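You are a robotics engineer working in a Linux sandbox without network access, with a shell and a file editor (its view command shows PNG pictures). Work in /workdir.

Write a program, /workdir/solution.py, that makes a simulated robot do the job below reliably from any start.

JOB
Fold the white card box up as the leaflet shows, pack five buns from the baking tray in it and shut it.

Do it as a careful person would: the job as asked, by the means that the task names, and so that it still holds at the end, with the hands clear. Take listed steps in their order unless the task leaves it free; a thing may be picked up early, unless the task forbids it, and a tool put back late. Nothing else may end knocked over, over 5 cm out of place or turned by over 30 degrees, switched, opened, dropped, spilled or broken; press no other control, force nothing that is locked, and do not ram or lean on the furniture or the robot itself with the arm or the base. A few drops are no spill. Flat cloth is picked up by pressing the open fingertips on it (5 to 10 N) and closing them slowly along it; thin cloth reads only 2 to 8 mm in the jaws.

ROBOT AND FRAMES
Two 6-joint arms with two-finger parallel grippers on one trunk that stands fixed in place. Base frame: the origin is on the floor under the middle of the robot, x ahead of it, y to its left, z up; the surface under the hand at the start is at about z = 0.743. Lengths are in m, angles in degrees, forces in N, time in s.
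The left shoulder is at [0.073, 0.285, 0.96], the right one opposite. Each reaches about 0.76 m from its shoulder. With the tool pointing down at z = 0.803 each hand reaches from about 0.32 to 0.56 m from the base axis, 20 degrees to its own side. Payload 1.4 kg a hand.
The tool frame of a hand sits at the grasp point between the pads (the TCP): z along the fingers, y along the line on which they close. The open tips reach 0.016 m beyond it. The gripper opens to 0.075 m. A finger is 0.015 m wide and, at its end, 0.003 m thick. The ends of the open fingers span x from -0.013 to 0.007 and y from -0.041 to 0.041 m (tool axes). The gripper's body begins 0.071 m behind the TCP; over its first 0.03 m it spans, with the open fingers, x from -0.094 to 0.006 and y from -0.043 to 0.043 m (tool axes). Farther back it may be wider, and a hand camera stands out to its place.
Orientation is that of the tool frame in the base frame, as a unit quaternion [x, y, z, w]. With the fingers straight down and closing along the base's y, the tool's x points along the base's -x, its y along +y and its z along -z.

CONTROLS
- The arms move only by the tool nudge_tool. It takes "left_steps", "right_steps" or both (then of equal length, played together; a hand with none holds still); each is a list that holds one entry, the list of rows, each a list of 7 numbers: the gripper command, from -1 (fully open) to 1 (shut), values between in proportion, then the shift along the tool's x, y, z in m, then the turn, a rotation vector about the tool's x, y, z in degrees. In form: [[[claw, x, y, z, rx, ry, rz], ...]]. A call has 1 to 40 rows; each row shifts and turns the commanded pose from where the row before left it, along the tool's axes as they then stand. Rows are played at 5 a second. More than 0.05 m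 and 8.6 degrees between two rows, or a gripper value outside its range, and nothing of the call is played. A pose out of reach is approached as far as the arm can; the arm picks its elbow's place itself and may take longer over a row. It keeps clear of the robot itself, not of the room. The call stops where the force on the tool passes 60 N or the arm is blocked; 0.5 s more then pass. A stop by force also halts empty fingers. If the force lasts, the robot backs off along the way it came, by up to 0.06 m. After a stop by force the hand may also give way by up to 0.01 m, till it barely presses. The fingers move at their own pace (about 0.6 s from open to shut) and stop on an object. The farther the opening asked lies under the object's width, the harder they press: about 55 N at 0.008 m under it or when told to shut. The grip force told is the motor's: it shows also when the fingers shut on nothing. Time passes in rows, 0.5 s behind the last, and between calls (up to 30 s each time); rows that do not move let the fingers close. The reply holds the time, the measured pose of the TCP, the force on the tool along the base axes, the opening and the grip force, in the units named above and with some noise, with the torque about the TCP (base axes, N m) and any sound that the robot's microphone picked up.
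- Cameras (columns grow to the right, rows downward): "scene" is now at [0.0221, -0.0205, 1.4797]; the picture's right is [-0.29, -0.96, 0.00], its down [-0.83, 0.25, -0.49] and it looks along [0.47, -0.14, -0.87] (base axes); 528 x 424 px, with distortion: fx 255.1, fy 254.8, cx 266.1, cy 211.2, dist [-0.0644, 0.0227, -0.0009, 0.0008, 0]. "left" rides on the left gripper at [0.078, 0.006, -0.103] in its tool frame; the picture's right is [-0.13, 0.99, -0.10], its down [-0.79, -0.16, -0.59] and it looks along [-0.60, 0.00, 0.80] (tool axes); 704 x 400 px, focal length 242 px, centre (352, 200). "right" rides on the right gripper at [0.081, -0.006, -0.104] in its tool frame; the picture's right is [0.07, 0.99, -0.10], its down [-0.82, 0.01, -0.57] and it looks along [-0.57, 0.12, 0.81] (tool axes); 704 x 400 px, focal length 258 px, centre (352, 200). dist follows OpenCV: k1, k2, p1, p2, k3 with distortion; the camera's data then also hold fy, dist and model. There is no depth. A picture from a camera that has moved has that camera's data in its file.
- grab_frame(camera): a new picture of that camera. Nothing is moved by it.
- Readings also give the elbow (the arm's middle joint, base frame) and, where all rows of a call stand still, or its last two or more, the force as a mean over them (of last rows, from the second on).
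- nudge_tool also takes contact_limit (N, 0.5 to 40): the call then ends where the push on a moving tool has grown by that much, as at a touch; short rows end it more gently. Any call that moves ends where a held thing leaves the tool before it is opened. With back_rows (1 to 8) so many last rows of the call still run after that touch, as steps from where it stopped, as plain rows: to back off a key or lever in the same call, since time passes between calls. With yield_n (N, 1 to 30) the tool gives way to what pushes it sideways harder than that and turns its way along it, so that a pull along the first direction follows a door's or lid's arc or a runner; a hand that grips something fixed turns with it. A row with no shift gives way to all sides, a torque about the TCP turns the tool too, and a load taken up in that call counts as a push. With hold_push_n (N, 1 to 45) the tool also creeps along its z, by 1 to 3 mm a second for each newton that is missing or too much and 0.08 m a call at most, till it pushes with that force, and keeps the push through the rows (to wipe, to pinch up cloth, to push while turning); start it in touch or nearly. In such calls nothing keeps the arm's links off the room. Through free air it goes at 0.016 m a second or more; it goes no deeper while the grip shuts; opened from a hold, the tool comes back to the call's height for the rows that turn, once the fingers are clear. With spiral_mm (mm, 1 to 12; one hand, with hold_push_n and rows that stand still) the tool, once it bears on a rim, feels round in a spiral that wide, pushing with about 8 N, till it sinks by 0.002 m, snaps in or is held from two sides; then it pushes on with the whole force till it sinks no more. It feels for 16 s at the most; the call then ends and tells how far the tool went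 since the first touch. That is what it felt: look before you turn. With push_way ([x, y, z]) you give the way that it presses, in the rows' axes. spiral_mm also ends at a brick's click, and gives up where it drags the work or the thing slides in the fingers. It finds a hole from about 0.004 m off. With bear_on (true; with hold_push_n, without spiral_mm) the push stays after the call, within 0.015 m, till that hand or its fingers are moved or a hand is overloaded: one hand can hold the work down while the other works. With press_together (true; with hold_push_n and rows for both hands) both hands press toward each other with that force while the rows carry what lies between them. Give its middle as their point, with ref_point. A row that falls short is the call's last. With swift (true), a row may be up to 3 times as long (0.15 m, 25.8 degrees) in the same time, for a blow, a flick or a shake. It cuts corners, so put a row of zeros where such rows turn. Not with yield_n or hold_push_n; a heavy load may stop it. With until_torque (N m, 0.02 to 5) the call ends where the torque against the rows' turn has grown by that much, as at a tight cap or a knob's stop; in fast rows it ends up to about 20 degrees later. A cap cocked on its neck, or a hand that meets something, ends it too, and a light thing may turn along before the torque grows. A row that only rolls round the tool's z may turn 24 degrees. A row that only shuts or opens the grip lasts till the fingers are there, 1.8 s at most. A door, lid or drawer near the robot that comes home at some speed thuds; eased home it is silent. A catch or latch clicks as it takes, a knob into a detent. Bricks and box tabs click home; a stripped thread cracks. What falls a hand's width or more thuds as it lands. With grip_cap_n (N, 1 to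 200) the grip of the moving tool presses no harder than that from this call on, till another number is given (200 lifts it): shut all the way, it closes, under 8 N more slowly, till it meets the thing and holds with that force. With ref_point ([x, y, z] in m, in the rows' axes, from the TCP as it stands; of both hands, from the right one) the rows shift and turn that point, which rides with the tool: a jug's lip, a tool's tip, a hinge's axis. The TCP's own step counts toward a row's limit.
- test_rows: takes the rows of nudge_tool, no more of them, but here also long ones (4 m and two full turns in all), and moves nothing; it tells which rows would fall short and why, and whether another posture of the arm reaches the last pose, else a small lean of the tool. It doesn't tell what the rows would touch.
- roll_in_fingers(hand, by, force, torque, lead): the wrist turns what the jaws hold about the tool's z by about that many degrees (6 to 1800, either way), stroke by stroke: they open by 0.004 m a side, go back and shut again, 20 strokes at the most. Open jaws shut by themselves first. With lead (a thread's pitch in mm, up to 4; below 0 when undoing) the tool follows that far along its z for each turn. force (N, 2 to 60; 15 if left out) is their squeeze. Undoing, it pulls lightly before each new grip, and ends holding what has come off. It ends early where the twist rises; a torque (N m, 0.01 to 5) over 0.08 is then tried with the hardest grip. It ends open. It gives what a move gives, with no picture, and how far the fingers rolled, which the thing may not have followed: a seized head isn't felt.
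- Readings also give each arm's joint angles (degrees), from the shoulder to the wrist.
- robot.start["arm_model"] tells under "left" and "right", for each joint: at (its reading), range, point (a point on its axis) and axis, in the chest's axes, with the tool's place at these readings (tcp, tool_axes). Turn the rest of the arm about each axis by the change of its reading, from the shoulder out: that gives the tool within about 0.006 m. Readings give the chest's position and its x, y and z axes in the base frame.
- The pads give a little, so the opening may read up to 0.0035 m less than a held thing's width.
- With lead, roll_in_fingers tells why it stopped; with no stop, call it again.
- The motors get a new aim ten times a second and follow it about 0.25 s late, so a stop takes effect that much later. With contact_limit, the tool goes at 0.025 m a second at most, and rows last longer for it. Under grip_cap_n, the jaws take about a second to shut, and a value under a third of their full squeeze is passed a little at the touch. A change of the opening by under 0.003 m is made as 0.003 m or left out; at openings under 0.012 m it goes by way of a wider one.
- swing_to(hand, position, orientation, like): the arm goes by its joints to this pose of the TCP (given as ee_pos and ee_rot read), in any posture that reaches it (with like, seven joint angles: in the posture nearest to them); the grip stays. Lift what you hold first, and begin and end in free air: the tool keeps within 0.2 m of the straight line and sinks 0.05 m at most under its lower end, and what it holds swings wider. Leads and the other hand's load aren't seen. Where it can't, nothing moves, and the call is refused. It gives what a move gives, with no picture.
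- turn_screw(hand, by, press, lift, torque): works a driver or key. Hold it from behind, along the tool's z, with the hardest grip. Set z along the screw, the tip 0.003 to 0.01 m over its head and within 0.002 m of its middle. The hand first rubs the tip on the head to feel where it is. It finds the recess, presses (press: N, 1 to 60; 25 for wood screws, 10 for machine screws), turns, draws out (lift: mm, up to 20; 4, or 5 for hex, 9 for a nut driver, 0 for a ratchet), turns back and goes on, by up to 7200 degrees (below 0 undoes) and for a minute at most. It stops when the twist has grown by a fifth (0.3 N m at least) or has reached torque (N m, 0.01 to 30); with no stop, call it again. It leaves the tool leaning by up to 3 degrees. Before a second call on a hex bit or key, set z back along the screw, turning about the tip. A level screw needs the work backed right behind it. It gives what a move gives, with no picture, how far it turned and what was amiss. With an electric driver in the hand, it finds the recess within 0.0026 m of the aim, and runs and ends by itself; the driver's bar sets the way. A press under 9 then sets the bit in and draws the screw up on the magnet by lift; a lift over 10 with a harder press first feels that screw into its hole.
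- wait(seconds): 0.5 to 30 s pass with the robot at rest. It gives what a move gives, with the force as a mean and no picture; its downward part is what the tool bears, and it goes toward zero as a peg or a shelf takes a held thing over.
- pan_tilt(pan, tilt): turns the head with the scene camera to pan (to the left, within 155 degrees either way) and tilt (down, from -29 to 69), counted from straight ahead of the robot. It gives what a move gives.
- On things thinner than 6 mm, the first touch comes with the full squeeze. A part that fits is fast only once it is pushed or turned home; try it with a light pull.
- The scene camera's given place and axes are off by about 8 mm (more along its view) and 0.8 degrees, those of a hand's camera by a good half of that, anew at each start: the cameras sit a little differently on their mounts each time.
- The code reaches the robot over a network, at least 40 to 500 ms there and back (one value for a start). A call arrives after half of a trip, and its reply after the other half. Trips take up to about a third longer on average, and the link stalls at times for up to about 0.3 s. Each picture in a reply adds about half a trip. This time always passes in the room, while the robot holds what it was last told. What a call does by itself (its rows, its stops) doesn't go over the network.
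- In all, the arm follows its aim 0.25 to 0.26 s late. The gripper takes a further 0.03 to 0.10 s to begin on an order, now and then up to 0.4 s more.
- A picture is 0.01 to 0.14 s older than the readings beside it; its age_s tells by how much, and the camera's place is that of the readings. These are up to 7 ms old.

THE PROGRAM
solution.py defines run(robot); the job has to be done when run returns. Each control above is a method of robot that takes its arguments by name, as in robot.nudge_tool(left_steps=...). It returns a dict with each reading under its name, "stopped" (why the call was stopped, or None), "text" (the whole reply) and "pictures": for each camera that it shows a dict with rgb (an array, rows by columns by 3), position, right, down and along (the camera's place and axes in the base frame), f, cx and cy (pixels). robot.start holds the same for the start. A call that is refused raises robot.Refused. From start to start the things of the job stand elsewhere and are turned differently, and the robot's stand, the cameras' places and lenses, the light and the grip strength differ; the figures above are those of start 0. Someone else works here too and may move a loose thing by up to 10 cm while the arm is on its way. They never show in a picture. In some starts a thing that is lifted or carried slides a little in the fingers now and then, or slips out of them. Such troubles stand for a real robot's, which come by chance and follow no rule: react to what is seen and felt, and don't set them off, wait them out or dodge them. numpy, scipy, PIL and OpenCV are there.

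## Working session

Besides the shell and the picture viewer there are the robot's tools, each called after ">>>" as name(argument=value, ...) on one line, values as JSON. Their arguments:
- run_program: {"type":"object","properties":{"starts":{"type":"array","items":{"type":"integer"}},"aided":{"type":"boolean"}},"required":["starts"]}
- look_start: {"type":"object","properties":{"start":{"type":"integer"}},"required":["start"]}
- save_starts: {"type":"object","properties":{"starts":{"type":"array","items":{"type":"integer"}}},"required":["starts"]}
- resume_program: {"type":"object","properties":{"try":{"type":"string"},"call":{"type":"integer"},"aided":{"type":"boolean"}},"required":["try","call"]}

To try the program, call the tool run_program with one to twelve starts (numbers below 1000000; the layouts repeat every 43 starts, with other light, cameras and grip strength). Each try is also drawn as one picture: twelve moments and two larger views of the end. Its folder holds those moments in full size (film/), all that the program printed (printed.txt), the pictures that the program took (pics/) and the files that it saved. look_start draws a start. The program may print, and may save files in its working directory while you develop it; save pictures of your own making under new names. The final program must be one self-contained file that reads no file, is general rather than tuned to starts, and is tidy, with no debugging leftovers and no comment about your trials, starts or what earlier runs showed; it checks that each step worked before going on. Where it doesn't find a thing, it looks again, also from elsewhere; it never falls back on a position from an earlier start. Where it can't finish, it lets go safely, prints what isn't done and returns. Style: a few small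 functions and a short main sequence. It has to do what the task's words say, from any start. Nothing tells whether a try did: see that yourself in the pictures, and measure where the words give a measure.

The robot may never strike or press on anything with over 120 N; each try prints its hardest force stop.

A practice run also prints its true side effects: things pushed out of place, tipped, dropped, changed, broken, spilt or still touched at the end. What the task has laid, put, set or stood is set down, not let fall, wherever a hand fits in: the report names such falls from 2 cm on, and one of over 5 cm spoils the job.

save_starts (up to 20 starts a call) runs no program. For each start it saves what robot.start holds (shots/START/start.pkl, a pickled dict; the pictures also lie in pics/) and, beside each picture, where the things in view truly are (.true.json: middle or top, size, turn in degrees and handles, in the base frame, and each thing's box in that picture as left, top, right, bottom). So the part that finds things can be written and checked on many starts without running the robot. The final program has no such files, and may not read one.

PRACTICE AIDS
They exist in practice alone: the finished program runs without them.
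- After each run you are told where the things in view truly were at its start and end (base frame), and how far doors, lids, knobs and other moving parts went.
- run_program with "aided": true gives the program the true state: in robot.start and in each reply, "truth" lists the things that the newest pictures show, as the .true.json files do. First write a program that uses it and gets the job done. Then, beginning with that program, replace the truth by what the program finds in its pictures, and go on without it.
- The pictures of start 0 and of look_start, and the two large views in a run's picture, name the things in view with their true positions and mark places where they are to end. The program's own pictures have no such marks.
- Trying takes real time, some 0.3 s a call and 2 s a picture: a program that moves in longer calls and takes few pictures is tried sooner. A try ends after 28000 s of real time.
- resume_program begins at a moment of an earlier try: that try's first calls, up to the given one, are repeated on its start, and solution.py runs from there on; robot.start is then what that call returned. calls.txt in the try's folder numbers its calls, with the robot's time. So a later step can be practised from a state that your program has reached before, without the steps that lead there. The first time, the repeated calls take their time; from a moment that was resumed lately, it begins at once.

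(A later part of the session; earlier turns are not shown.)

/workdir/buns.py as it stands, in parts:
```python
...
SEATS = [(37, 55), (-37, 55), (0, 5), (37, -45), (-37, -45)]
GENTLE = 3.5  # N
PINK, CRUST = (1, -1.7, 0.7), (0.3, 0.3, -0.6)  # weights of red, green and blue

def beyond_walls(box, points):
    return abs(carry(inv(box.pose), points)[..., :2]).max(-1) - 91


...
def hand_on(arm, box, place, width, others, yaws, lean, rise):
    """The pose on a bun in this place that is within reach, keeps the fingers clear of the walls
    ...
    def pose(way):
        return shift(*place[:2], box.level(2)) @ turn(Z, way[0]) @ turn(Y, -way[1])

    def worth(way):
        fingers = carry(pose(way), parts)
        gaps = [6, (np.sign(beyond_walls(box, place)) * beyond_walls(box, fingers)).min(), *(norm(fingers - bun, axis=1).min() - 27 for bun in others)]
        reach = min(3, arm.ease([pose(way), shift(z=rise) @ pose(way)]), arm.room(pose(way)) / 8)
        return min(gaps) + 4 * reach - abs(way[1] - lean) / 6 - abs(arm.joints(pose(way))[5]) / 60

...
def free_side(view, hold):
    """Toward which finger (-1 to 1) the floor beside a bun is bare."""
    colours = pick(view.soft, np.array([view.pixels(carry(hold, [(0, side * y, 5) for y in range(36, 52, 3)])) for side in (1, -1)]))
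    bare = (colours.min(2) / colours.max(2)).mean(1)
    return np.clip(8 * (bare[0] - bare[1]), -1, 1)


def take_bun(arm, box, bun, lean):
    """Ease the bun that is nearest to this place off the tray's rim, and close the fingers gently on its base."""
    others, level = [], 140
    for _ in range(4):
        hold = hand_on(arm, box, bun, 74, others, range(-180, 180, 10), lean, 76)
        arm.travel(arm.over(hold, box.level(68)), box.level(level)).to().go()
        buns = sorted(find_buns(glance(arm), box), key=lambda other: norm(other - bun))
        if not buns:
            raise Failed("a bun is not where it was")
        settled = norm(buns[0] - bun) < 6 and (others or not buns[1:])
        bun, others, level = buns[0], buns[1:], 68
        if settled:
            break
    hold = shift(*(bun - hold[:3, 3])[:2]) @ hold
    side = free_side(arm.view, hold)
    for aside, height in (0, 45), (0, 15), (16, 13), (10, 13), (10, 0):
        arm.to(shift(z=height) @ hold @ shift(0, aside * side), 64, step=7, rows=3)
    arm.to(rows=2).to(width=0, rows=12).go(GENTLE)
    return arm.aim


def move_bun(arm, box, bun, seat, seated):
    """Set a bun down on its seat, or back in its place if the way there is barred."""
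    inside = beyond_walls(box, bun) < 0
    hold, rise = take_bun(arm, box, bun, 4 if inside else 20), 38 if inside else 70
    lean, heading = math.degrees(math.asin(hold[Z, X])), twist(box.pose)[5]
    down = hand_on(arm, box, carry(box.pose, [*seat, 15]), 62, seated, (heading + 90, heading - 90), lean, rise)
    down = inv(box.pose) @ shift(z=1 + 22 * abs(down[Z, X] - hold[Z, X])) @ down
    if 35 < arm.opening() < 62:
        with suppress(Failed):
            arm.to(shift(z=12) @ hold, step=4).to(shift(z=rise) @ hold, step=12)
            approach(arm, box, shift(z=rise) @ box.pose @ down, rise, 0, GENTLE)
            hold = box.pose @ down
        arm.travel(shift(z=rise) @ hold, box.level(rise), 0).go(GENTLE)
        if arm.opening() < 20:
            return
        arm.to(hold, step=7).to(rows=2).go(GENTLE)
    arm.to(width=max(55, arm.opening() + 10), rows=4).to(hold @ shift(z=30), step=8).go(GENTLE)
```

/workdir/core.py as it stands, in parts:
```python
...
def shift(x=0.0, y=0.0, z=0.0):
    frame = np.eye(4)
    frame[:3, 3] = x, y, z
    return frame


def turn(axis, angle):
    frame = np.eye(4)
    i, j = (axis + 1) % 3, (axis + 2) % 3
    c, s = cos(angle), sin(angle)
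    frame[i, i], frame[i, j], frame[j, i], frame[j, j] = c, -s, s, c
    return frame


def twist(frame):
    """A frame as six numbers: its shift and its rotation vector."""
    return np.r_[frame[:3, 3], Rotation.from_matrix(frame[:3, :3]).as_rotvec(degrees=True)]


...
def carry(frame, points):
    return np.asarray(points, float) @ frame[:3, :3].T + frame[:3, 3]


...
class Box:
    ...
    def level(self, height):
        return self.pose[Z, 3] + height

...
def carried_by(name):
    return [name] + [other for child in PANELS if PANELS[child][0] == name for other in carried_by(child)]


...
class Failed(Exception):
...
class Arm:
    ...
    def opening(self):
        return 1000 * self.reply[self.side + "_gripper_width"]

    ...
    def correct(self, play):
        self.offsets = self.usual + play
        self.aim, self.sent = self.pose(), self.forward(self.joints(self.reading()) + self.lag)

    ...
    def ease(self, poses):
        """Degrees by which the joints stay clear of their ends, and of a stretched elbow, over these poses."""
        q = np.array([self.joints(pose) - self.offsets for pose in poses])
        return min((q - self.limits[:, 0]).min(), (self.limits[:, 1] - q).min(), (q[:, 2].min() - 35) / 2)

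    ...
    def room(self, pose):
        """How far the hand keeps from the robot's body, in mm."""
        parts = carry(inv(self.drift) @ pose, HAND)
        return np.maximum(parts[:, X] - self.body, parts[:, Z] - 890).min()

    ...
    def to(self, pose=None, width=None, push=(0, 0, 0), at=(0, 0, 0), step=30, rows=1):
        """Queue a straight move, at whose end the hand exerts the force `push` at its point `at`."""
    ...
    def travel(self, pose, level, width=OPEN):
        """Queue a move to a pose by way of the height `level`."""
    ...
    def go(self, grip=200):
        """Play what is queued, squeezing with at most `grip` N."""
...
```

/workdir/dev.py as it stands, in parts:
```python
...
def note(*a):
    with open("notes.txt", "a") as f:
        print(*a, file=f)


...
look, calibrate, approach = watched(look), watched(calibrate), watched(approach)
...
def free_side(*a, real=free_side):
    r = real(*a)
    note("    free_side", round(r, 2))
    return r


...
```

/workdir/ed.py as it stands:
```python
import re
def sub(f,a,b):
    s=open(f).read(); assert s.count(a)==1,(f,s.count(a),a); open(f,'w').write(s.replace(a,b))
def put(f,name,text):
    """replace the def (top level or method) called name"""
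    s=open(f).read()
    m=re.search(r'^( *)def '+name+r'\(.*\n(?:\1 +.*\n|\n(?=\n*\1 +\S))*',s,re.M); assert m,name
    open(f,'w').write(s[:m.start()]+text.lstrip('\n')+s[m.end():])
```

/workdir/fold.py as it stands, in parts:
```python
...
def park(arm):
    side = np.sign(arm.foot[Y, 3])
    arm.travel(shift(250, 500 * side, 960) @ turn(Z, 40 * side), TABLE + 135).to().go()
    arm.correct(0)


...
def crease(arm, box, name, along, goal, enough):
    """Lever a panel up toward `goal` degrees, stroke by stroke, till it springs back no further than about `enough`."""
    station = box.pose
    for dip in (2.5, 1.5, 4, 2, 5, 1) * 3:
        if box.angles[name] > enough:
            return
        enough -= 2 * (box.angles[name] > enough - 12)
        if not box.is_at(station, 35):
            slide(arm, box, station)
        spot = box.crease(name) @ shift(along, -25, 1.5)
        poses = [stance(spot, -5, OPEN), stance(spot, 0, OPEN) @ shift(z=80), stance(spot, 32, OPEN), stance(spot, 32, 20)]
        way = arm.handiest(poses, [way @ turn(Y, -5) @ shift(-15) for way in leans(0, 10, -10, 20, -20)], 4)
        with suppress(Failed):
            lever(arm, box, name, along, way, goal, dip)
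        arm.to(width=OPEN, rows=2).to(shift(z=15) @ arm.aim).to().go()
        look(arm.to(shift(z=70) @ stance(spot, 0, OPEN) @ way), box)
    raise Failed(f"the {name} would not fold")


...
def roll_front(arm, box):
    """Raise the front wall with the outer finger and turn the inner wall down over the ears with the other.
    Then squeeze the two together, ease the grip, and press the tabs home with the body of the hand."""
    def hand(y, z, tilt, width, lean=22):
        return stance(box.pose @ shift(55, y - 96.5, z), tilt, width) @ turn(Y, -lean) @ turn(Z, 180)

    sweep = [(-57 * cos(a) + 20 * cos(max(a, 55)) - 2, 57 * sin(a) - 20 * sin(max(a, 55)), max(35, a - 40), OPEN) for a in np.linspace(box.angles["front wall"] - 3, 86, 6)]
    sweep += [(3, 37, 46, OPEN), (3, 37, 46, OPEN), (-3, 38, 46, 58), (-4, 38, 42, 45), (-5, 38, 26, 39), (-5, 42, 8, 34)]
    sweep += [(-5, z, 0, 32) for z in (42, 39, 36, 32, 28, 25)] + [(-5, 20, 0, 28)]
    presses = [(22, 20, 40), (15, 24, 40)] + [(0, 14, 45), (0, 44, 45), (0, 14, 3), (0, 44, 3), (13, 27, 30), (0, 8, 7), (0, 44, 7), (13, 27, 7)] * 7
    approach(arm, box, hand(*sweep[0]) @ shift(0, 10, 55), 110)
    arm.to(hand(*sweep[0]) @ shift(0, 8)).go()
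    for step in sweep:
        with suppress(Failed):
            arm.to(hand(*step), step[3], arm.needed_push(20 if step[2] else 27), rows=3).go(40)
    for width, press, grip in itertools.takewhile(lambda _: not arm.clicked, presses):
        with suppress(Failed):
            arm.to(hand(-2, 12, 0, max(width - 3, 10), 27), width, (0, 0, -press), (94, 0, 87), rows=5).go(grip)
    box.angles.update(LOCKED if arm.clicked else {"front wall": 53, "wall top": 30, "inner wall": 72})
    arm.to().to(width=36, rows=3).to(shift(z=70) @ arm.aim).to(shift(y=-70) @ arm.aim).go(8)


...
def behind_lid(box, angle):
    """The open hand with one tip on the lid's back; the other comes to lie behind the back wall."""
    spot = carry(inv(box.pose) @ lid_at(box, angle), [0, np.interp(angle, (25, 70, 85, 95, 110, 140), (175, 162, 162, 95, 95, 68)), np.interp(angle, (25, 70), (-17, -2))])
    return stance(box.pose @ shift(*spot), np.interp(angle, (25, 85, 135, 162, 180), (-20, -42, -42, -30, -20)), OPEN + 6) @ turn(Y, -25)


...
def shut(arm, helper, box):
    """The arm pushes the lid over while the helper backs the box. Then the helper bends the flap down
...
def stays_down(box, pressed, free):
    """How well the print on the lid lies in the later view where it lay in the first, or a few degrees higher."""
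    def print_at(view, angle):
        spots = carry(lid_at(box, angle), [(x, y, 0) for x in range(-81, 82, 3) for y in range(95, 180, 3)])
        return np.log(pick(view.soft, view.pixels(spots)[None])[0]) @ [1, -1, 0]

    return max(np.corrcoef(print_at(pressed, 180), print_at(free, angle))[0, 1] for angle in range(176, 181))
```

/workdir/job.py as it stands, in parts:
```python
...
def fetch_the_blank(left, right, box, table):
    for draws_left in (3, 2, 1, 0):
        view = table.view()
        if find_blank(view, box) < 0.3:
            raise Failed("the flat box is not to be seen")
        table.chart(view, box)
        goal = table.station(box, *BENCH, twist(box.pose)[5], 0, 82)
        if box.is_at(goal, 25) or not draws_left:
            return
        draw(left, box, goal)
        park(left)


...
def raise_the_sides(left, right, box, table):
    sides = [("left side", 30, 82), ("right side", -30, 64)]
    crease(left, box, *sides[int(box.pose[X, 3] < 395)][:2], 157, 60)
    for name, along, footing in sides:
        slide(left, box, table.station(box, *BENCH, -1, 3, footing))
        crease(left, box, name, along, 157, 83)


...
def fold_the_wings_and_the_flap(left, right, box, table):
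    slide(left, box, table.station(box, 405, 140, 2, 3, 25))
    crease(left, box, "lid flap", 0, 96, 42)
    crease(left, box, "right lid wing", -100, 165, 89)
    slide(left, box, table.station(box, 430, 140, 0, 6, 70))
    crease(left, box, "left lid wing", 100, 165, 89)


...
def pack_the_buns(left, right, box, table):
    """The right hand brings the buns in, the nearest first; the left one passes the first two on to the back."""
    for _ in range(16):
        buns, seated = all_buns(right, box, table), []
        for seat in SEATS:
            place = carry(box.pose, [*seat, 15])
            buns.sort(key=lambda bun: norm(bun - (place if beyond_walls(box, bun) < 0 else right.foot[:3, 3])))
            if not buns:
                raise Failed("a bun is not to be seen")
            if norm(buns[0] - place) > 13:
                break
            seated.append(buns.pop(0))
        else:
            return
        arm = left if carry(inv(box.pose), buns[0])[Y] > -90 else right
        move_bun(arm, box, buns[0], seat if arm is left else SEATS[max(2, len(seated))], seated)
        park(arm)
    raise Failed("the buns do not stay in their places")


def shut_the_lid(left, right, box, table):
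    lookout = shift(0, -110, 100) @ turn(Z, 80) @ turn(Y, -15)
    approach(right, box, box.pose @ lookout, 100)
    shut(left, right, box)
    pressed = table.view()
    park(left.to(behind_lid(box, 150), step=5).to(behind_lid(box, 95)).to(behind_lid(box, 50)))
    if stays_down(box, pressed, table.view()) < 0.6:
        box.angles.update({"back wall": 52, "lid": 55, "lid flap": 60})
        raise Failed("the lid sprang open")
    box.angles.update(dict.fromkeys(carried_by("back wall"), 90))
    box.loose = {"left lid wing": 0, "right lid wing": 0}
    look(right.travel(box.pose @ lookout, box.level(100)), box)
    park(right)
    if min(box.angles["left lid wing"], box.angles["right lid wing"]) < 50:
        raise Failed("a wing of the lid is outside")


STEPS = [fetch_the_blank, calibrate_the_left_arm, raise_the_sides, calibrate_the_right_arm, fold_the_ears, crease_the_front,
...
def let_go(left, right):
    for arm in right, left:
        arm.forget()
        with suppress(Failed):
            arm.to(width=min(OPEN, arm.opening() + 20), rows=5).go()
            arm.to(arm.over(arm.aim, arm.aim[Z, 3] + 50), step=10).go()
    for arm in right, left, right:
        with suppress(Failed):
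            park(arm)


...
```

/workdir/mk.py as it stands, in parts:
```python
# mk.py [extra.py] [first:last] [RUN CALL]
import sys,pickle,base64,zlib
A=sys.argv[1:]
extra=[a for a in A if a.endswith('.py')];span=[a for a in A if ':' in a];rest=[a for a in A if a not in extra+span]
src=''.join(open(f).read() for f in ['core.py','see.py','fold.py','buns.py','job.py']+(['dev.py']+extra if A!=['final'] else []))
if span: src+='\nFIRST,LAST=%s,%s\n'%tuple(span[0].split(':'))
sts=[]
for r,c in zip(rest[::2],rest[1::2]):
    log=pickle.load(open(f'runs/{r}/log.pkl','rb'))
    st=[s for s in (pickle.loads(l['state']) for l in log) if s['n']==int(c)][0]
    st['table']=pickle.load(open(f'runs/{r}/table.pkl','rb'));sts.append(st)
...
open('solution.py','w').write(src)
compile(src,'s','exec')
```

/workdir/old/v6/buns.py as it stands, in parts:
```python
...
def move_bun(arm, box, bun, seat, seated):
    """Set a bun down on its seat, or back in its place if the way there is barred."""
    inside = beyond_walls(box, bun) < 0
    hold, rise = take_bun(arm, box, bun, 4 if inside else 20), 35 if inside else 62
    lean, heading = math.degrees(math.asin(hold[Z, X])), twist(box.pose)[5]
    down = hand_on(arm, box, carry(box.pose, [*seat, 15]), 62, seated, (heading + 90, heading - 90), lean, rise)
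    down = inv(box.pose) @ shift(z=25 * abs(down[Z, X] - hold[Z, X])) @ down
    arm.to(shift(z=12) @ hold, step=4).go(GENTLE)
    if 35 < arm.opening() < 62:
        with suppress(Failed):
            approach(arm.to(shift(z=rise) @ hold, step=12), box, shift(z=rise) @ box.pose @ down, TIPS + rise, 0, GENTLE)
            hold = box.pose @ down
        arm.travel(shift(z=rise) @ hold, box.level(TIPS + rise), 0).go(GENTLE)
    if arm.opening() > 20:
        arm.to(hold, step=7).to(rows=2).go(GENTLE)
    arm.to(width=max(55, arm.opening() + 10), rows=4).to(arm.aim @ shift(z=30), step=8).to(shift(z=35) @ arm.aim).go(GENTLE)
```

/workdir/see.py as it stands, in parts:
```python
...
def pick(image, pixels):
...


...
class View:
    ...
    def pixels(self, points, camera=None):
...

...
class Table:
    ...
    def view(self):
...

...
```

```bash
cd /workdir && python3 - <<'E'
from ed import *
sub('fold.py','''.to(shift(z=15) @ arm.aim).to().go()
''','''.to(shift(z=15) @ arm.aim).to().go()
        arm.correct(0)
''')
sub('fold.py',"    arm.to().to(width=36, rows=3).to(shift(z=70) @ arm.aim).to(shift(y=-70) @ arm.aim).go(8)\n",
"    arm.to().to(width=36, rows=3).go(8)\n    arm.to(shift(z=70) @ arm.aim).to(shift(y=-70) @ arm.aim).go(8)\n")
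sub('job.py',"rows=5).go()\n","rows=5).go()\n            arm.correct(0)\n")
sub('buns.py',"GENTLE = 3.5  # N\n","GENTLE, SNUG = 3.5, 4.5  # N\n")
sub('buns.py',"arm.ease([pose(way), shift(z=rise) @ pose(way)])","arm.ease([pose(way) @ shift(0, -16), pose(way) @ shift(0, 16), shift(z=rise) @ pose(way)])")
sub('buns.py',"range(36, 52, 3)","range(36, 58, 3)")
sub('buns.py','''    side = free_side(arm.view, hold)
''','''    side = free_side(arm.view, hold)
    side *= arm.room(hold @ shift(0, 16 * side)) > 0
''')
put('buns.py','move_bun','''
def move_bun(arm, box, bun, seat, seated):
    """Set a bun down on its seat, or back in its place if it creeps in the fingers or the way is barred."""
    inside = beyond_walls(box, bun) < 0
    hold, rise = take_bun(arm, box, bun, 4 if inside else 20), 38 if inside else 70
    lean, heading, width = math.degrees(math.asin(hold[Z, X])), twist(box.pose)[5], arm.opening()
    down = hand_on(arm, box, carry(box.pose, [*seat, 15]), 62, seated, (heading + 90, heading - 90), lean, rise)
    down = inv(box.pose) @ shift(z=1 + 22 * abs(down[Z, X] - hold[Z, X])) @ down
    with suppress(Failed):
        arm.to(shift(z=10) @ hold, step=4).to(rows=4).go(SNUG)
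    if max(35, width - 2) < arm.opening() < 62:
        with suppress(Failed):
            arm.to(shift(z=rise) @ hold, step=12)
            approach(arm, box, box.pose @ shift(0, 0 if inside else -90 - seat[Y], rise) @ down, rise, 0, SNUG)
            hold = box.pose @ down
        arm.travel(shift(z=rise) @ hold, box.level(rise), 0).go(SNUG)
        if arm.opening() < 20:
            return
    arm.to(hold, 0 if arm.opening() > 20 else 64, step=7).to(rows=2).go(SNUG)
    arm.to(width=max(55, arm.opening() + 10), rows=4).to(hold @ shift(z=30), step=8).go(SNUG)
''')
open('fold.py','a').write('''

def card_beside(box, before, after):
    """How much card has come to lie just outside a side, as where a wing has missed the box."""
    def seen(view, x):
        spots = view.pixels(carry(box.pose, [(x, y, 50) for y in range(-70, -10, 5)]))[None]
        return (pick(view.card, spots) * pick(view.clear, spots)).mean()

    return max(seen(after, x) - seen(before, x) for x in (-114, 114))
''')
put('job.py','shut_the_lid','''
def shut_the_lid(left, right, box, table):
    lookout = shift(0, -110, 100) @ turn(Z, 80) @ turn(Y, -15)
    approach(right, box, box.pose @ lookout, 100)
    before = right.view
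    shut(left, right, box)
    pressed = table.view()
    park(left.to(behind_lid(box, 150), step=5).to(behind_lid(box, 95)).to(behind_lid(box, 50)))
    if stays_down(box, pressed, table.view()) < 0.6:
        box.angles.update({"back wall": 52, "lid": 55, "lid flap": 60})
        raise Failed("the lid sprang open")
    box.angles.update(dict.fromkeys(carried_by("back wall"), 90))
    approach(right, box, box.pose @ lookout, 100)
    park(right)
    if card_beside(box, before, right.view) > 0.5:
        print("Not done: a wing of the lid is outside the box.")
''')
open('dev.py','a').write('''

def card_beside(*a, real=card_beside):
    r = real(*a)
    note("    card_beside", round(r, 2))
    return r
''')
E
cat dry.py | head -60
```

```text
exec(''.join(open(f+'.py').read() for f in 'core see fold buns job'.split()))
import pickle,sys,types
from lay import layout
class Fake:
    class Refused(Exception): pass
    def __init__(s,S): s.start=S;s.r=dict(S,stopped=None,text='click');s.t=0;s.n=0
    def test_rows(s,**k): return {'text':''}
    def pan_tilt(s,**k): pass
    def wait(s,**k): return s.r
    def nudge_tool(s,grip_cap_n=0,**k):
        s.r=dict(s.r);s.n+=1
        for key,v in k.items():
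            side=key[:-6];T=shift(*s.r[side+'_ee_pos']);T[:3,:3]=Rotation.from_quat(s.r[side+'_ee_rot']).as_matrix()
            for row in v[0]: T=T@untwist(row[1:])
            s.t+=len(v[0])/5+.7
            s.r[side+'_ee_pos'],s.r[side+'_ee_rot']=T[:3,3],Rotation.from_matrix(T[:3,:3]).as_quat()
            s.r[side+'_gripper_width']=max((1-row[0])/2*.075,.05 if grip_cap_n<5 else .002)
        return s.r
import lay
exec(''.join(open(f+'.py').read() for f in 'core see fold buns job'.split()).replace('3]) > 30:','3]) > 3000:'))
_f=Arm.fail
def _g(a,why):
    import traceback;print('  fail',why,[f.name for f in traceback.extract_stack()][3:-1]);_f(a,why)
Arm.fail=_g
for st in map(int,sys.argv[1:]):
    robot=Fake(pickle.load(open(f'shots/{st}/start.pkl','rb')))
    bs,_,b=layout(st);b=b[0];first=[shift(*np.multiply(1000,b['centre']))@turn(Z,b['yaw'])]
    BUNS=[np.multiply(1000,u['centre']) for u in bs]
    def find_blank(view,box):
        box.pose=first.pop() if first else shift(410,230,box.level(0))@turn(Z,b['yaw']);return 1
    Table.view=lambda s:None;Table.chart=lambda *a:None;Table.station=lambda s,box,x,y,h,*a,**k:shift(x,y,box.level(0))@turn(Z,h)
    Arm.view=types.SimpleNamespace(play=np.zeros(6),share=1);glance=lambda arm:arm.view
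    true_up_bracket=match=locate=lambda *a,**k:1
    def look(arm,box):
        loose,box.loose=box.loose,{}
        arm.travel(arm.over(arm.aim,box.level(95)),0).to().go()
        for n in loose: box.angles[n]+=8*(box.angles[n]>70)
    find_buns=lambda view,box:list(BUNS)
    free_side=stays_down=lambda *a:1;Table.angle=lambda *a:30
    if st==int(sys.argv[1]): real=move_bun
    def move_bun(arm,box,bun,seat,*a):
        real(arm,box,bun,seat,*a);bun[:]=carry(box.pose,[*seat,15])
    run(robot);print(st,round(robot.t),robot.n,end='; ')
```

```bash
cd /workdir && python3 - <<'E'
from ed import *
sub('buns.py','''        if arm.opening() < 20:
            return
    arm.to(hold, 0 if arm.opening() > 20 else 64, step=7).to(rows=2).go(SNUG)
    arm.to(width=max(55, arm.opening() + 10), rows=4).to(hold @ shift(z=30), step=8).go(SNUG)
''','''    if arm.opening() > 20:
        arm.to(hold, step=7).to(rows=2).go(SNUG)
    arm.to(width=max(55, arm.opening() + 10), rows=4).to(arm.aim @ shift(z=30), step=8).go(SNUG)
''')
sub('job.py',"twist(box.pose)[5], 0, 82)","twist(box.pose)[5], 0, 135)")
sub('job.py','("left side", 30, 82)','("left side", 30, 135)')
sub('job.py',"[:2], 157, 60)","[:2], 152, 60)")
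sub('job.py',"along, 157, 83)","along, 152, 82)")
sub('job.py',"405, 140, 2, 3, 25)","405, 140, 2, 3, 60)")
sub('job.py',"430, 140, 0, 6, 70)","430, 140, 0, 6, 135)")
sub('dry.py',"free_side=stays_down=lambda *a:1;","free_side=stays_down=lambda *a:1;card_beside=lambda *a:0;")
E
python3 dry.py 0 9 14 28 37 2>&1 | tail -12 | cut -c1-250; python3 mk.py
```

```text
0 993 399; 9 983 398; 14 984 398; 28 991 399; 37 996 399; 
```

>>> run_program(starts=[43,52,57,63,70,71,80,44,46,47,48,49], aided=true)

```text
start 43: the program ran to its end; ended at 1849 s after 1507 calls; force stops 0; side effects: concha was dropped, not set down; bun was let fall 7 cm into its place; picture: runs/094_start43/film.png
truly, at the start (base frame, m): white card box middle [0.449, 0.038, 0.744], turned -4.0 degrees; bun middle [0.418, -0.237, 0.759], turned -158.0 degrees; white card box inside top [0.449, 0.04, 0.746], turned -4.0 degrees; bun middle [0.327, -0.416, 0.759], turned 102.0 degrees; bun middle [0.479, -0.296, 0.759], turned 156.0 degrees; bun middle [0.349, -0.343, 0.759], turned -112.0 degrees; bun middle [0.258, -0.351, 0.759], turned -38.0 degrees; white card box left front ear middle [0.326, -0.077, 0.744], turned to -0.0 degrees (shut 90.0, open 0.0); white card box left side middle [0.333, 0.045, 0.744], turned to 0.0 degrees (shut 90.0, open 0.0); white card box front wall middle [0.442, -0.083, 0.744], turned to -0.0 degrees (shut 90.0, open 0.0); baking tray middle [0.371, -0.322, 0.748], turned 125.0 degrees; white card box wall top middle [0.44, -0.111, 0.744], turned to -0.0 degrees (shut 90.0, open 0.0); white card box inner wall middle [0.438, -0.138, 0.744], turned to 0.0 degrees (shut 90.0, open 0.0); white card box left back ear middle [0.341, 0.166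, 0.744], turned to 0.0 degrees (shut 90.0, open 0.0); white card box back wall middle [0.457, 0.159, 0.744], turned to -0.0 degrees (shut 90.0, open 0.0); white card box right front ear middle [0.557, -0.091, 0.744], turned to -0.0 degrees (shut 90.0, open 0.0)
truly, at the end (base frame, m): white card box middle [0.388, 0.134, 0.744], turned -7.0 degrees; bun middle [0.43, 0.183, 0.758], turned 177.0 degrees; bun middle [0.358, 0.196, 0.758], turned -131.0 degrees; bun middle [0.479, -0.295, 0.759], turned 156.0 degrees; white card box left lid wing middle [0.329, 0.352, 0.837], turned to 92.1 degrees (shut 90.0, open 0.0); white card box lid middle [0.415, 0.348, 0.819], turned to -0.9 degrees (shut 90.0, open 0.0); baking tray middle [0.371, -0.322, 0.748], turned 125.0 degrees; white card box left back ear middle [0.336, 0.236, 0.769], turned to 86.8 degrees (shut 90.0, open 0.0); white card box back wall middle [0.403, 0.25, 0.758], turned to 32.7 degrees (shut 90.0, open 0.0); white card box right back ear middle [0.464, 0.219, 0.769], turned to 87.4 degrees (shut 90.0, open 0.0); white card box left side middle [0.297, 0.146, 0.769], turned to 89.2 degrees (shut 90.0, open 0.0)
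truly, parts that move: white card box left front ear turns from 90 (shut) to 0 (open) degrees: -0 at the start, -25.3 to 141 on the way, 89.6 at the end; white card box left side turns from 90 (shut) to 0 (open) degrees: 0 at the start, 0 to 145.4 on the way, 89.2 at the end; white card box front wall turns from 90 (shut) to 0 (open) degrees: -0 at the start, -2 to 90.8 on the way, 89.4 at the end; white card box wall top turns from 90 (shut) to 0 (open) degrees: -0 at the start, -0.1 to 86.9 on the way, 85.4 at the end; white card box inner wall turns from 90 (shut) to 0 (open) degrees: 0 at the start, 0 to 126.4 on the way, 93.8 at the end; white card box left back ear turns from 90 (shut) to 0 (open) degrees: 0 at the start, -25.3 to 151.2 on the way, 86.8 at the end; white card box back wall turns from 90 (shut) to 0 (open) degrees: -0 at the start, -0.3 to 32.7 on the way, 32.7 at the end; white card box right front ear turns from 90 (shut) to 0 (open) degrees: -0 at the start, -10.7 to 140.2 on the way, 89.6 at the end
Trying to lock the front: the tabs did not click home.
Trying to pack the buns: a bun is not where it was.
Trying to pack the buns: a bun is not where it was.

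start 52: the program ran to its end; ended at 2784 s after 2296 calls; force stops 0; side effects: none; picture: runs/094_start52/film.png
truly, at the start (base frame, m): white card box middle [0.345, 0.06, 0.748], turned 8.0 degrees; bun middle [0.412, -0.223, 0.764], turned 169.0 degrees; white card box inside top [0.345, 0.061, 0.749], turned 8.0 degrees; bun middle [0.418, -0.314, 0.764], turned 125.0 degrees; bun middle [0.236, -0.291, 0.764], turned 11.0 degrees; bun middle [0.312, -0.252, 0.764], turned 65.0 degrees; bun middle [0.248, -0.2, 0.764], turned -1.0 degrees; white card box left side middle [0.23, 0.044, 0.748], turned to 0.0 degrees (shut 90.0, open 0.0); baking tray middle [0.32, -0.26, 0.751], turned 81.0 degrees; white card box left front ear middle [0.247, -0.077, 0.748], turned to -0.0 degrees (shut 90.0, open 0.0); white card box front wall middle [0.361, -0.06, 0.748], turned to -0.0 degrees (shut 90.0, open 0.0); white card box wall top middle [0.365, -0.088, 0.748], turned to -0.0 degrees (shut 90.0, open 0.0); white card box inner wall middle [0.369, -0.115, 0.748], turned to 0.0 degrees (shut 90.0, open 0.0); white card box left back ear middle [0.215, 0.164, 0.748], turned to 0.0 degrees (shut 90.0, open 0.0); white card box back wall middle [0.33, 0.18, 0.748], turned to -0.0 degrees (shut 90.0, open 0.0); white card box right side middle [0.461, 0.075, 0.748], turned to 0.0 degrees (shut 90.0, open 0.0)
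truly, at the end (base frame, m): white card box middle [0.379, 0.293, 0.748], turned -7.0 degrees; bun middle [0.412, -0.223, 0.764], turned 169.0 degrees; bun middle [0.418, -0.314, 0.764], turned 125.0 degrees; bun middle [0.236, -0.291, 0.764], turned 11.0 degrees; bun middle [0.312, -0.252, 0.764], turned 65.0 degrees; white card box left back ear middle [0.3, 0.423, 0.772], turned to 0.9 degrees (shut 90.0, open 0.0); white card box left lid wing middle [0.301, 0.544, 0.748], turned to 0.1 degrees (shut 90.0, open 0.0); white card box lid middle [0.406, 0.528, 0.748], turned to -0.0 degrees (shut 90.0, open 0.0); white card box back wall middle [0.393, 0.413, 0.748], turned to 0.0 degrees (shut 90.0, open 0.0); white card box left side middle [0.286, 0.303, 0.772], turned to 83.7 degrees (shut 90.0, open 0.0); baking tray middle [0.32, -0.26, 0.751], turned 81.0 degrees; white card box right lid wing middle [0.512, 0.52, 0.748], turned to 0.0 degrees (shut 90.0, open 0.0); white card box right back ear middle [0.508, 0.399, 0.748], turned to 0.6 degrees (shut 90.0, open 0.0); white card box right side middle [0.495, 0.279, 0.748], turned to 0.0 degrees (shut 90.0, open 0.0); white card box front wall middle [0.366, 0.172, 0.748], turned to 0.4 degrees (shut 90.0, open 0.0); white card box wall top middle [0.362, 0.144, 0.748], turned to -0.0 degrees (shut 90.0, open 0.0)
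truly, parts that move: white card box left side turns from 90 (shut) to 0 (open) degrees: 0 at the start, 0 to 141.2 on the way, 83.7 at the end; white card box left front ear turns from 90 (shut) to 0 (open) degrees: -0 at the start, -13.9 to 0.9 on the way, 0.7 at the end; white card box front wall turns from 90 (shut) to 0 (open) degrees: -0 at the start, -0 to 0.5 on the way, 0.4 at the end; white card box wall top turns from 90 (shut) to 0 (open) degrees: -0 at the start, -0 to -0 on the way, -0 at the end; white card box inner wall turns from 90 (shut) to 0 (open) degrees: 0 at the start, 0 to 0 on the way, -0 at the end; white card box left back ear turns from 90 (shut) to 0 (open) degrees: 0 at the start, -13.9 to 1 on the way, 0.9 at the end; white card box back wall turns from 90 (shut) to 0 (open) degrees: -0 at the start, -0.3 to 0.3 on the way, 0 at the end; white card box right side turns from 90 (shut) to 0 (open) degrees: 0 at the start, 0 to 13.9 on the way, 0 at the end
Trying to raise the sides: the right side would not fold.
Trying to raise the sides: the right side would not fold.
Trying to raise the sides: the right side would not fold.

start 57: the program ran to its end; ended at 1997 s after 1696 calls; force stops 5, the hardest at 72 N; side effects: none; picture: runs/094_start57/film.png
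truly, at the start (base frame, m): white card box middle [0.291, 0.188, 0.741], turned -2.0 degrees; bun middle [0.249, -0.287, 0.756], turned 77.0 degrees; white card box inside top [0.291, 0.19, 0.743], turned -2.0 degrees; bun middle [0.328, -0.231, 0.756], turned -49.0 degrees; bun middle [0.33, -0.138, 0.756], turned 80.0 degrees; bun middle [0.419, -0.149, 0.756], turned 74.0 degrees; bun middle [0.35, -0.293, 0.756], turned 60.0 degrees; baking tray middle [0.335, -0.219, 0.744], turned 157.0 degrees; white card box wall top middle [0.287, 0.039, 0.741], turned to -0.0 degrees (shut 90.0, open 0.0); white card box front wall middle [0.288, 0.067, 0.741], turned to -0.0 degrees (shut 90.0, open 0.0); white card box inner wall middle [0.286, 0.012, 0.741], turned to 0.0 degrees (shut 90.0, open 0.0); white card box right front ear middle [0.404, 0.062, 0.741], turned to -0.0 degrees (shut 90.0, open 0.0); white card box left side middle [0.175, 0.192, 0.741], turned to 0.0 degrees (shut 90.0, open 0.0); white card box right side middle [0.408, 0.185, 0.741], turned to 0.0 degrees (shut 90.0, open 0.0); white card box back wall middle [0.295, 0.309, 0.741], turned to -0.0 degrees (shut 90.0, open 0.0); white card box left back ear middle [0.179, 0.312, 0.741], turned to 0.0 degrees (shut 90.0, open 0.0)
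truly, at the end (base frame, m): white card box middle [0.36, 0.15, 0.741], turned -8.0 degrees; bun middle [0.405, 0.196, 0.755], turned 35.0 degrees; bun middle [0.329, 0.206, 0.755], turned -49.0 degrees; white card box left back ear middle [0.309, 0.252, 0.766], turned to 89.4 degrees (shut 90.0, open 0.0); white card box back wall middle [0.373, 0.247, 0.766], turned to 87.6 degrees (shut 90.0, open 0.0); baking tray middle [0.34, -0.217, 0.744], turned 156.0 degrees; white card box right back ear middle [0.436, 0.234, 0.766], turned to 89.4 degrees (shut 90.0, open 0.0); white card box left side middle [0.269, 0.163, 0.766], turned to 89.6 degrees (shut 90.0, open 0.0)
truly, parts that move: white card box wall top turns from 90 (shut) to 0 (open) degrees: -0 at the start, -0.1 to 83.1 on the way, 81.8 at the end; white card box front wall turns from 90 (shut) to 0 (open) degrees: -0 at the start, -2.4 to 93 on the way, 89.5 at the end; white card box inner wall turns from 90 (shut) to 0 (open) degrees: 0 at the start, 0 to 139.9 on the way, 97.3 at the end; white card box right front ear turns from 90 (shut) to 0 (open) degrees: -0 at the start, -0.2 to 145.2 on the way, 89.6 at the end; white card box left side turns from 90 (shut) to 0 (open) degrees: 0 at the start, 0 to 140.8 on the way, 89.6 at the end; white card box right side turns from 90 (shut) to 0 (open) degrees: 0 at the start, 0 to 131.8 on the way, 89.6 at the end; white card box back wall turns from 90 (shut) to 0 (open) degrees: -0 at the start, -0.8 to 90.5 on the way, 87.6 at the end; white card box left back ear turns from 90 (shut) to 0 (open) degrees: 0 at the start, -13 to 151.7 on the way, 89.4 at the end
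Trying to fold the ears: the left arm was stopped on its way.
Trying to shut the lid: the lid sprang open.

start 63: the program ran to its end; ended at 275 s after 260 calls; force stops 0; side effects: none; picture: runs/094_start63/film.png
truly, at the start (base frame, m): white card box middle [0.273, 0.279, 0.732], turned 8.0 degrees; bun middle [0.485, 0.007, 0.747], turned -153.0 degrees; white card box inside top [0.273, 0.28, 0.733], turned 8.0 degrees; bun middle [0.45, -0.18, 0.747], turned 8.0 degrees; bun middle [0.41, -0.018, 0.747], turned 88.0 degrees; bun middle [0.376, -0.167, 0.747], turned -177.0 degrees; bun middle [0.401, -0.105, 0.747], turned -103.0 degrees; white card box front wall middle [0.29, 0.159, 0.732], turned to -0.0 degrees (shut 90.0, open 0.0); white card box right side middle [0.388, 0.295, 0.732], turned to 0.0 degrees (shut 90.0, open 0.0); white card box wall top middle [0.294, 0.131, 0.732], turned to -0.0 degrees (shut 90.0, open 0.0); white card box right front ear middle [0.405, 0.174, 0.732], turned to -0.0 degrees (shut 90.0, open 0.0); white card box inner wall middle [0.298, 0.104, 0.732], turned to 0.0 degrees (shut 90.0, open 0.0); white card box left front ear middle [0.175, 0.141, 0.732], turned to -0.0 degrees (shut 90.0, open 0.0); white card box back wall middle [0.255, 0.399, 0.732], turned to -0.0 degrees (shut 90.0, open 0.0); white card box right back ear middle [0.37, 0.415, 0.732], turned to 0.0 degrees (shut 90.0, open 0.0); white card box lid middle [0.239, 0.513, 0.732], turned to 0.0 degrees (shut 90.0, open 0.0)
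truly, at the end (base frame, m): white card box middle [0.337, 0.282, 0.732], turned 9.0 degrees; bun middle [0.485, 0.007, 0.747], turned -153.0 degrees; white card box inside top [0.337, 0.283, 0.734], turned 9.0 degrees; bun middle [0.45, -0.18, 0.747], turned 8.0 degrees; bun middle [0.41, -0.018, 0.747], turned 88.0 degrees; bun middle [0.376, -0.167, 0.747], turned -177.0 degrees; bun middle [0.401, -0.105, 0.747], turned -103.0 degrees; white card box lid middle [0.302, 0.516, 0.732], turned to 0.0 degrees (shut 90.0, open 0.0); white card box back wall middle [0.319, 0.402, 0.732], turned to -0.0 degrees (shut 90.0, open 0.0); white card box lid flap middle [0.285, 0.626, 0.732], turned to 0.0 degrees (shut 90.0, open 0.0); white card box right back ear middle [0.42, 0.416, 0.754], turned to 0.1 degrees (shut 90.0, open 0.0); white card box right lid wing middle [0.406, 0.535, 0.732], turned to 0.0 degrees (shut 90.0, open 0.0); white card box left side middle [0.222, 0.264, 0.732], turned to 0.1 degrees (shut 90.0, open 0.0); white card box right side middle [0.438, 0.297, 0.754], turned to 65.2 degrees (shut 90.0, open 0.0); white card box front wall middle [0.355, 0.162, 0.732], turned to 0.1 degrees (shut 90.0, open 0.0); white card box left front ear middle [0.241, 0.143, 0.732], turned to 0.1 degrees (shut 90.0, open 0.0)
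truly, parts that move: white card box front wall turns from 90 (shut) to 0 (open) degrees: -0 at the start, -0 to 0.1 on the way, 0.1 at the end; white card box right side turns from 90 (shut) to 0 (open) degrees: 0 at the start, 0 to 120.2 on the way, 65.2 at the end; white card box wall top turns from 90 (shut) to 0 (open) degrees: -0 at the start, -0 to -0 on the way, -0 at the end; white card box right front ear turns from 90 (shut) to 0 (open) degrees: -0 at the start, -0 to 0.1 on the way, 0.1 at the end; white card box inner wall turns from 90 (shut) to 0 (open) degrees: 0 at the start, 0 to 0 on the way, -0 at the end; white card box left front ear turns from 90 (shut) to 0 (open) degrees: -0 at the start, -0 to 0.1 on the way, 0.1 at the end; white card box back wall turns from 90 (shut) to 0 (open) degrees: -0 at the start, -0.1 to 0.1 on the way, -0 at the end; white card box right back ear turns from 90 (shut) to 0 (open) degrees: 0 at the start, 0 to 0.1 on the way, 0.1 at the end
Trying to raise the sides: the left arm has no room for its work.
Trying to raise the sides: the left arm can't reach its work.
Trying to raise the sides: the left arm can't reach its work.

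start 70: the program ran to its end; ended at 490 s after 428 calls; force stops 0; side effects: none; picture: runs/094_start70/film.png
truly, at the start (base frame, m): white card box middle [0.477, -0.01, 0.743], turned 2.0 degrees; bun middle [0.469, -0.294, 0.76], turned 42.0 degrees; white card box inside top [0.477, -0.008, 0.745], turned 2.0 degrees; bun middle [0.545, -0.338, 0.76], turned 58.0 degrees; bun middle [0.578, -0.41, 0.76], turned -52.0 degrees; bun middle [0.549, -0.26, 0.76], turned 71.0 degrees; bun middle [0.5, -0.432, 0.76], turned -132.0 degrees; white card box left side middle [0.361, -0.015, 0.743], turned to 0.0 degrees (shut 90.0, open 0.0); white card box left back ear middle [0.356, 0.106, 0.743], turned to 0.0 degrees (shut 90.0, open 0.0); white card box left front ear middle [0.366, -0.137, 0.743], turned to -0.0 degrees (shut 90.0, open 0.0); white card box back wall middle [0.472, 0.111, 0.743], turned to -0.0 degrees (shut 90.0, open 0.0); white card box left lid wing middle [0.361, 0.226, 0.743], turned to 0.0 degrees (shut 90.0, open 0.0); white card box front wall middle [0.482, -0.131, 0.743], turned to -0.0 degrees (shut 90.0, open 0.0); white card box wall top middle [0.483, -0.159, 0.743], turned to -0.0 degrees (shut 90.0, open 0.0); white card box inner wall middle [0.484, -0.186, 0.743], turned to 0.0 degrees (shut 90.0, open 0.0); white card box lid middle [0.467, 0.227, 0.743], turned to 0.0 degrees (shut 90.0, open 0.0)
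truly, at the end (base frame, m): white card box middle [0.497, 0.252, 0.743], turned -3.0 degrees; bun middle [0.469, -0.294, 0.76], turned 42.0 degrees; white card box inside top [0.497, 0.253, 0.745], turned -3.0 degrees; bun middle [0.545, -0.338, 0.76], turned 58.0 degrees; bun middle [0.578, -0.41, 0.76], turned -52.0 degrees; bun middle [0.549, -0.26, 0.76], turned 71.0 degrees; bun middle [0.5, -0.432, 0.76], turned -132.0 degrees; white card box left lid wing middle [0.403, 0.498, 0.743], turned to 0.0 degrees (shut 90.0, open 0.0); white card box left back ear middle [0.408, 0.377, 0.767], turned to 0.3 degrees (shut 90.0, open 0.0); white card box lid middle [0.509, 0.489, 0.743], turned to 0.0 degrees (shut 90.0, open 0.0); white card box left side middle [0.402, 0.257, 0.768], turned to 82.1 degrees (shut 90.0, open 0.0); white card box back wall middle [0.503, 0.373, 0.743], turned to -0.0 degrees (shut 90.0, open 0.0); baking tray middle [0.525, -0.35, 0.747], turned 4.0 degrees; white card box right lid wing middle [0.615, 0.486, 0.743], turned to 0.1 degrees (shut 90.0, open 0.0); white card box left front ear middle [0.396, 0.134, 0.767], turned to 0.3 degrees (shut 90.0, open 0.0)
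truly, parts that move: white card box left side turns from 90 (shut) to 0 (open) degrees: 0 at the start, 0 to 139.7 on the way, 82.1 at the end; white card box left back ear turns from 90 (shut) to 0 (open) degrees: 0 at the start, -10.5 to 0.5 on the way, 0.3 at the end; white card box left front ear turns from 90 (shut) to 0 (open) degrees: -0 at the start, -10.6 to 0.5 on the way, 0.3 at the end; white card box back wall turns from 90 (shut) to 0 (open) degrees: -0 at the start, -0.2 to 0.1 on the way, -0 at the end; white card box left lid wing turns from 90 (shut) to 0 (open) degrees: 0 at the start, 0 to 0 on the way, 0 at the end; white card box front wall turns from 90 (shut) to 0 (open) degrees: -0 at the start, -0 to 0.1 on the way, 0 at the end; white card box wall top turns from 90 (shut) to 0 (open) degrees: -0 at the start, -0 to -0 on the way, 0 at the end; white card box inner wall turns from 90 (shut) to 0 (open) degrees: 0 at the start, 0 to 0 on the way, -0 at the end
Trying to raise the sides: the left arm can't reach its work.
Trying to raise the sides: the left arm can't reach its work.
Trying to raise the sides: the left arm can't reach its work.

start 71: the program ran to its end; ended at 2037 s after 1613 calls; force stops 1, the hardest at 60 N; side effects: concha was dropped, not set down; bun was let fall 5 cm into its place; picture: runs/094_start71/film.png
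truly, at the start (base frame, m): white card box middle [0.538, 0.15, 0.745], turned 36.0 degrees; bun middle [0.583, -0.141, 0.76], turned 67.0 degrees; white card box inside top [0.537, 0.151, 0.747], turned 36.0 degrees; bun middle [0.672, -0.111, 0.76], turned -2.0 degrees; bun middle [0.481, -0.098, 0.76], turned -98.0 degrees; bun middle [0.652, -0.204, 0.76], turned 14.0 degrees; bun middle [0.48, -0.166, 0.76], turned 115.0 degrees; white card box left back ear middle [0.373, 0.179, 0.745], turned to 0.0 degrees (shut 90.0, open 0.0); white card box left lid wing middle [0.31, 0.281, 0.745], turned to 0.0 degrees (shut 90.0, open 0.0); white card box left side middle [0.444, 0.081, 0.745], turned to 0.0 degrees (shut 90.0, open 0.0); white card box back wall middle [0.466, 0.248, 0.745], turned to -0.0 degrees (shut 90.0, open 0.0); white card box lid middle [0.398, 0.341, 0.745], turned to -0.0 degrees (shut 90.0, open 0.0); white card box left front ear middle [0.516, -0.017, 0.745], turned to -0.0 degrees (shut 90.0, open 0.0); white card box lid flap middle [0.332, 0.431, 0.745], turned to -0.0 degrees (shut 90.0, open 0.0); white card box front wall middle [0.609, 0.052, 0.745], turned to -0.0 degrees (shut 90.0, open 0.0)
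truly, at the end (base frame, m): white card box middle [0.441, 0.127, 0.745], turned -2.0 degrees; bun middle [0.48, 0.188, 0.759], turned -62.0 degrees; white card box inside top [0.441, 0.129, 0.747], turned -2.0 degrees; bun middle [0.449, 0.139, 0.759], turned 138.0 degrees; bun middle [0.49, 0.087, 0.759], turned -4.0 degrees; bun middle [0.415, 0.08, 0.759], turned -59.0 degrees; white card box left side middle [0.349, 0.13, 0.77], turned to 89.6 degrees (shut 90.0, open 0.0)
truly, parts that move: white card box left back ear turns from 90 (shut) to 0 (open) degrees: 0 at the start, -5.8 to 151.7 on the way, 90.1 at the end; white card box left lid wing turns from 90 (shut) to 0 (open) degrees: 0 at the start, 0 to 164.2 on the way, 88.4 at the end; white card box left side turns from 90 (shut) to 0 (open) degrees: 0 at the start, 0 to 138.4 on the way, 89.6 at the end; white card box back wall turns from 90 (shut) to 0 (open) degrees: -0 at the start, -0.2 to 90.5 on the way, 90.5 at the end; white card box lid turns from 90 (shut) to 0 (open) degrees: -0 at the start, -1.4 to 94 on the way, 94 at the end; white card box left front ear turns from 90 (shut) to 0 (open) degrees: -0 at the start, -5.8 to 140.3 on the way, 89.6 at the end; white card box lid flap turns from 90 (shut) to 0 (open) degrees: -0 at the start, -0 to 116 on the way, 85.8 at the end; white card box front wall turns from 90 (shut) to 0 (open) degrees: -0 at the start, -3.2 to 91.1 on the way, 89.4 at the end
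Trying to pack the buns: the left arm lost its hold.

start 80: the program ran to its end; ended at 1909 s after 1391 calls; force stops 0; side effects: none; picture: runs/094_start80/film.png
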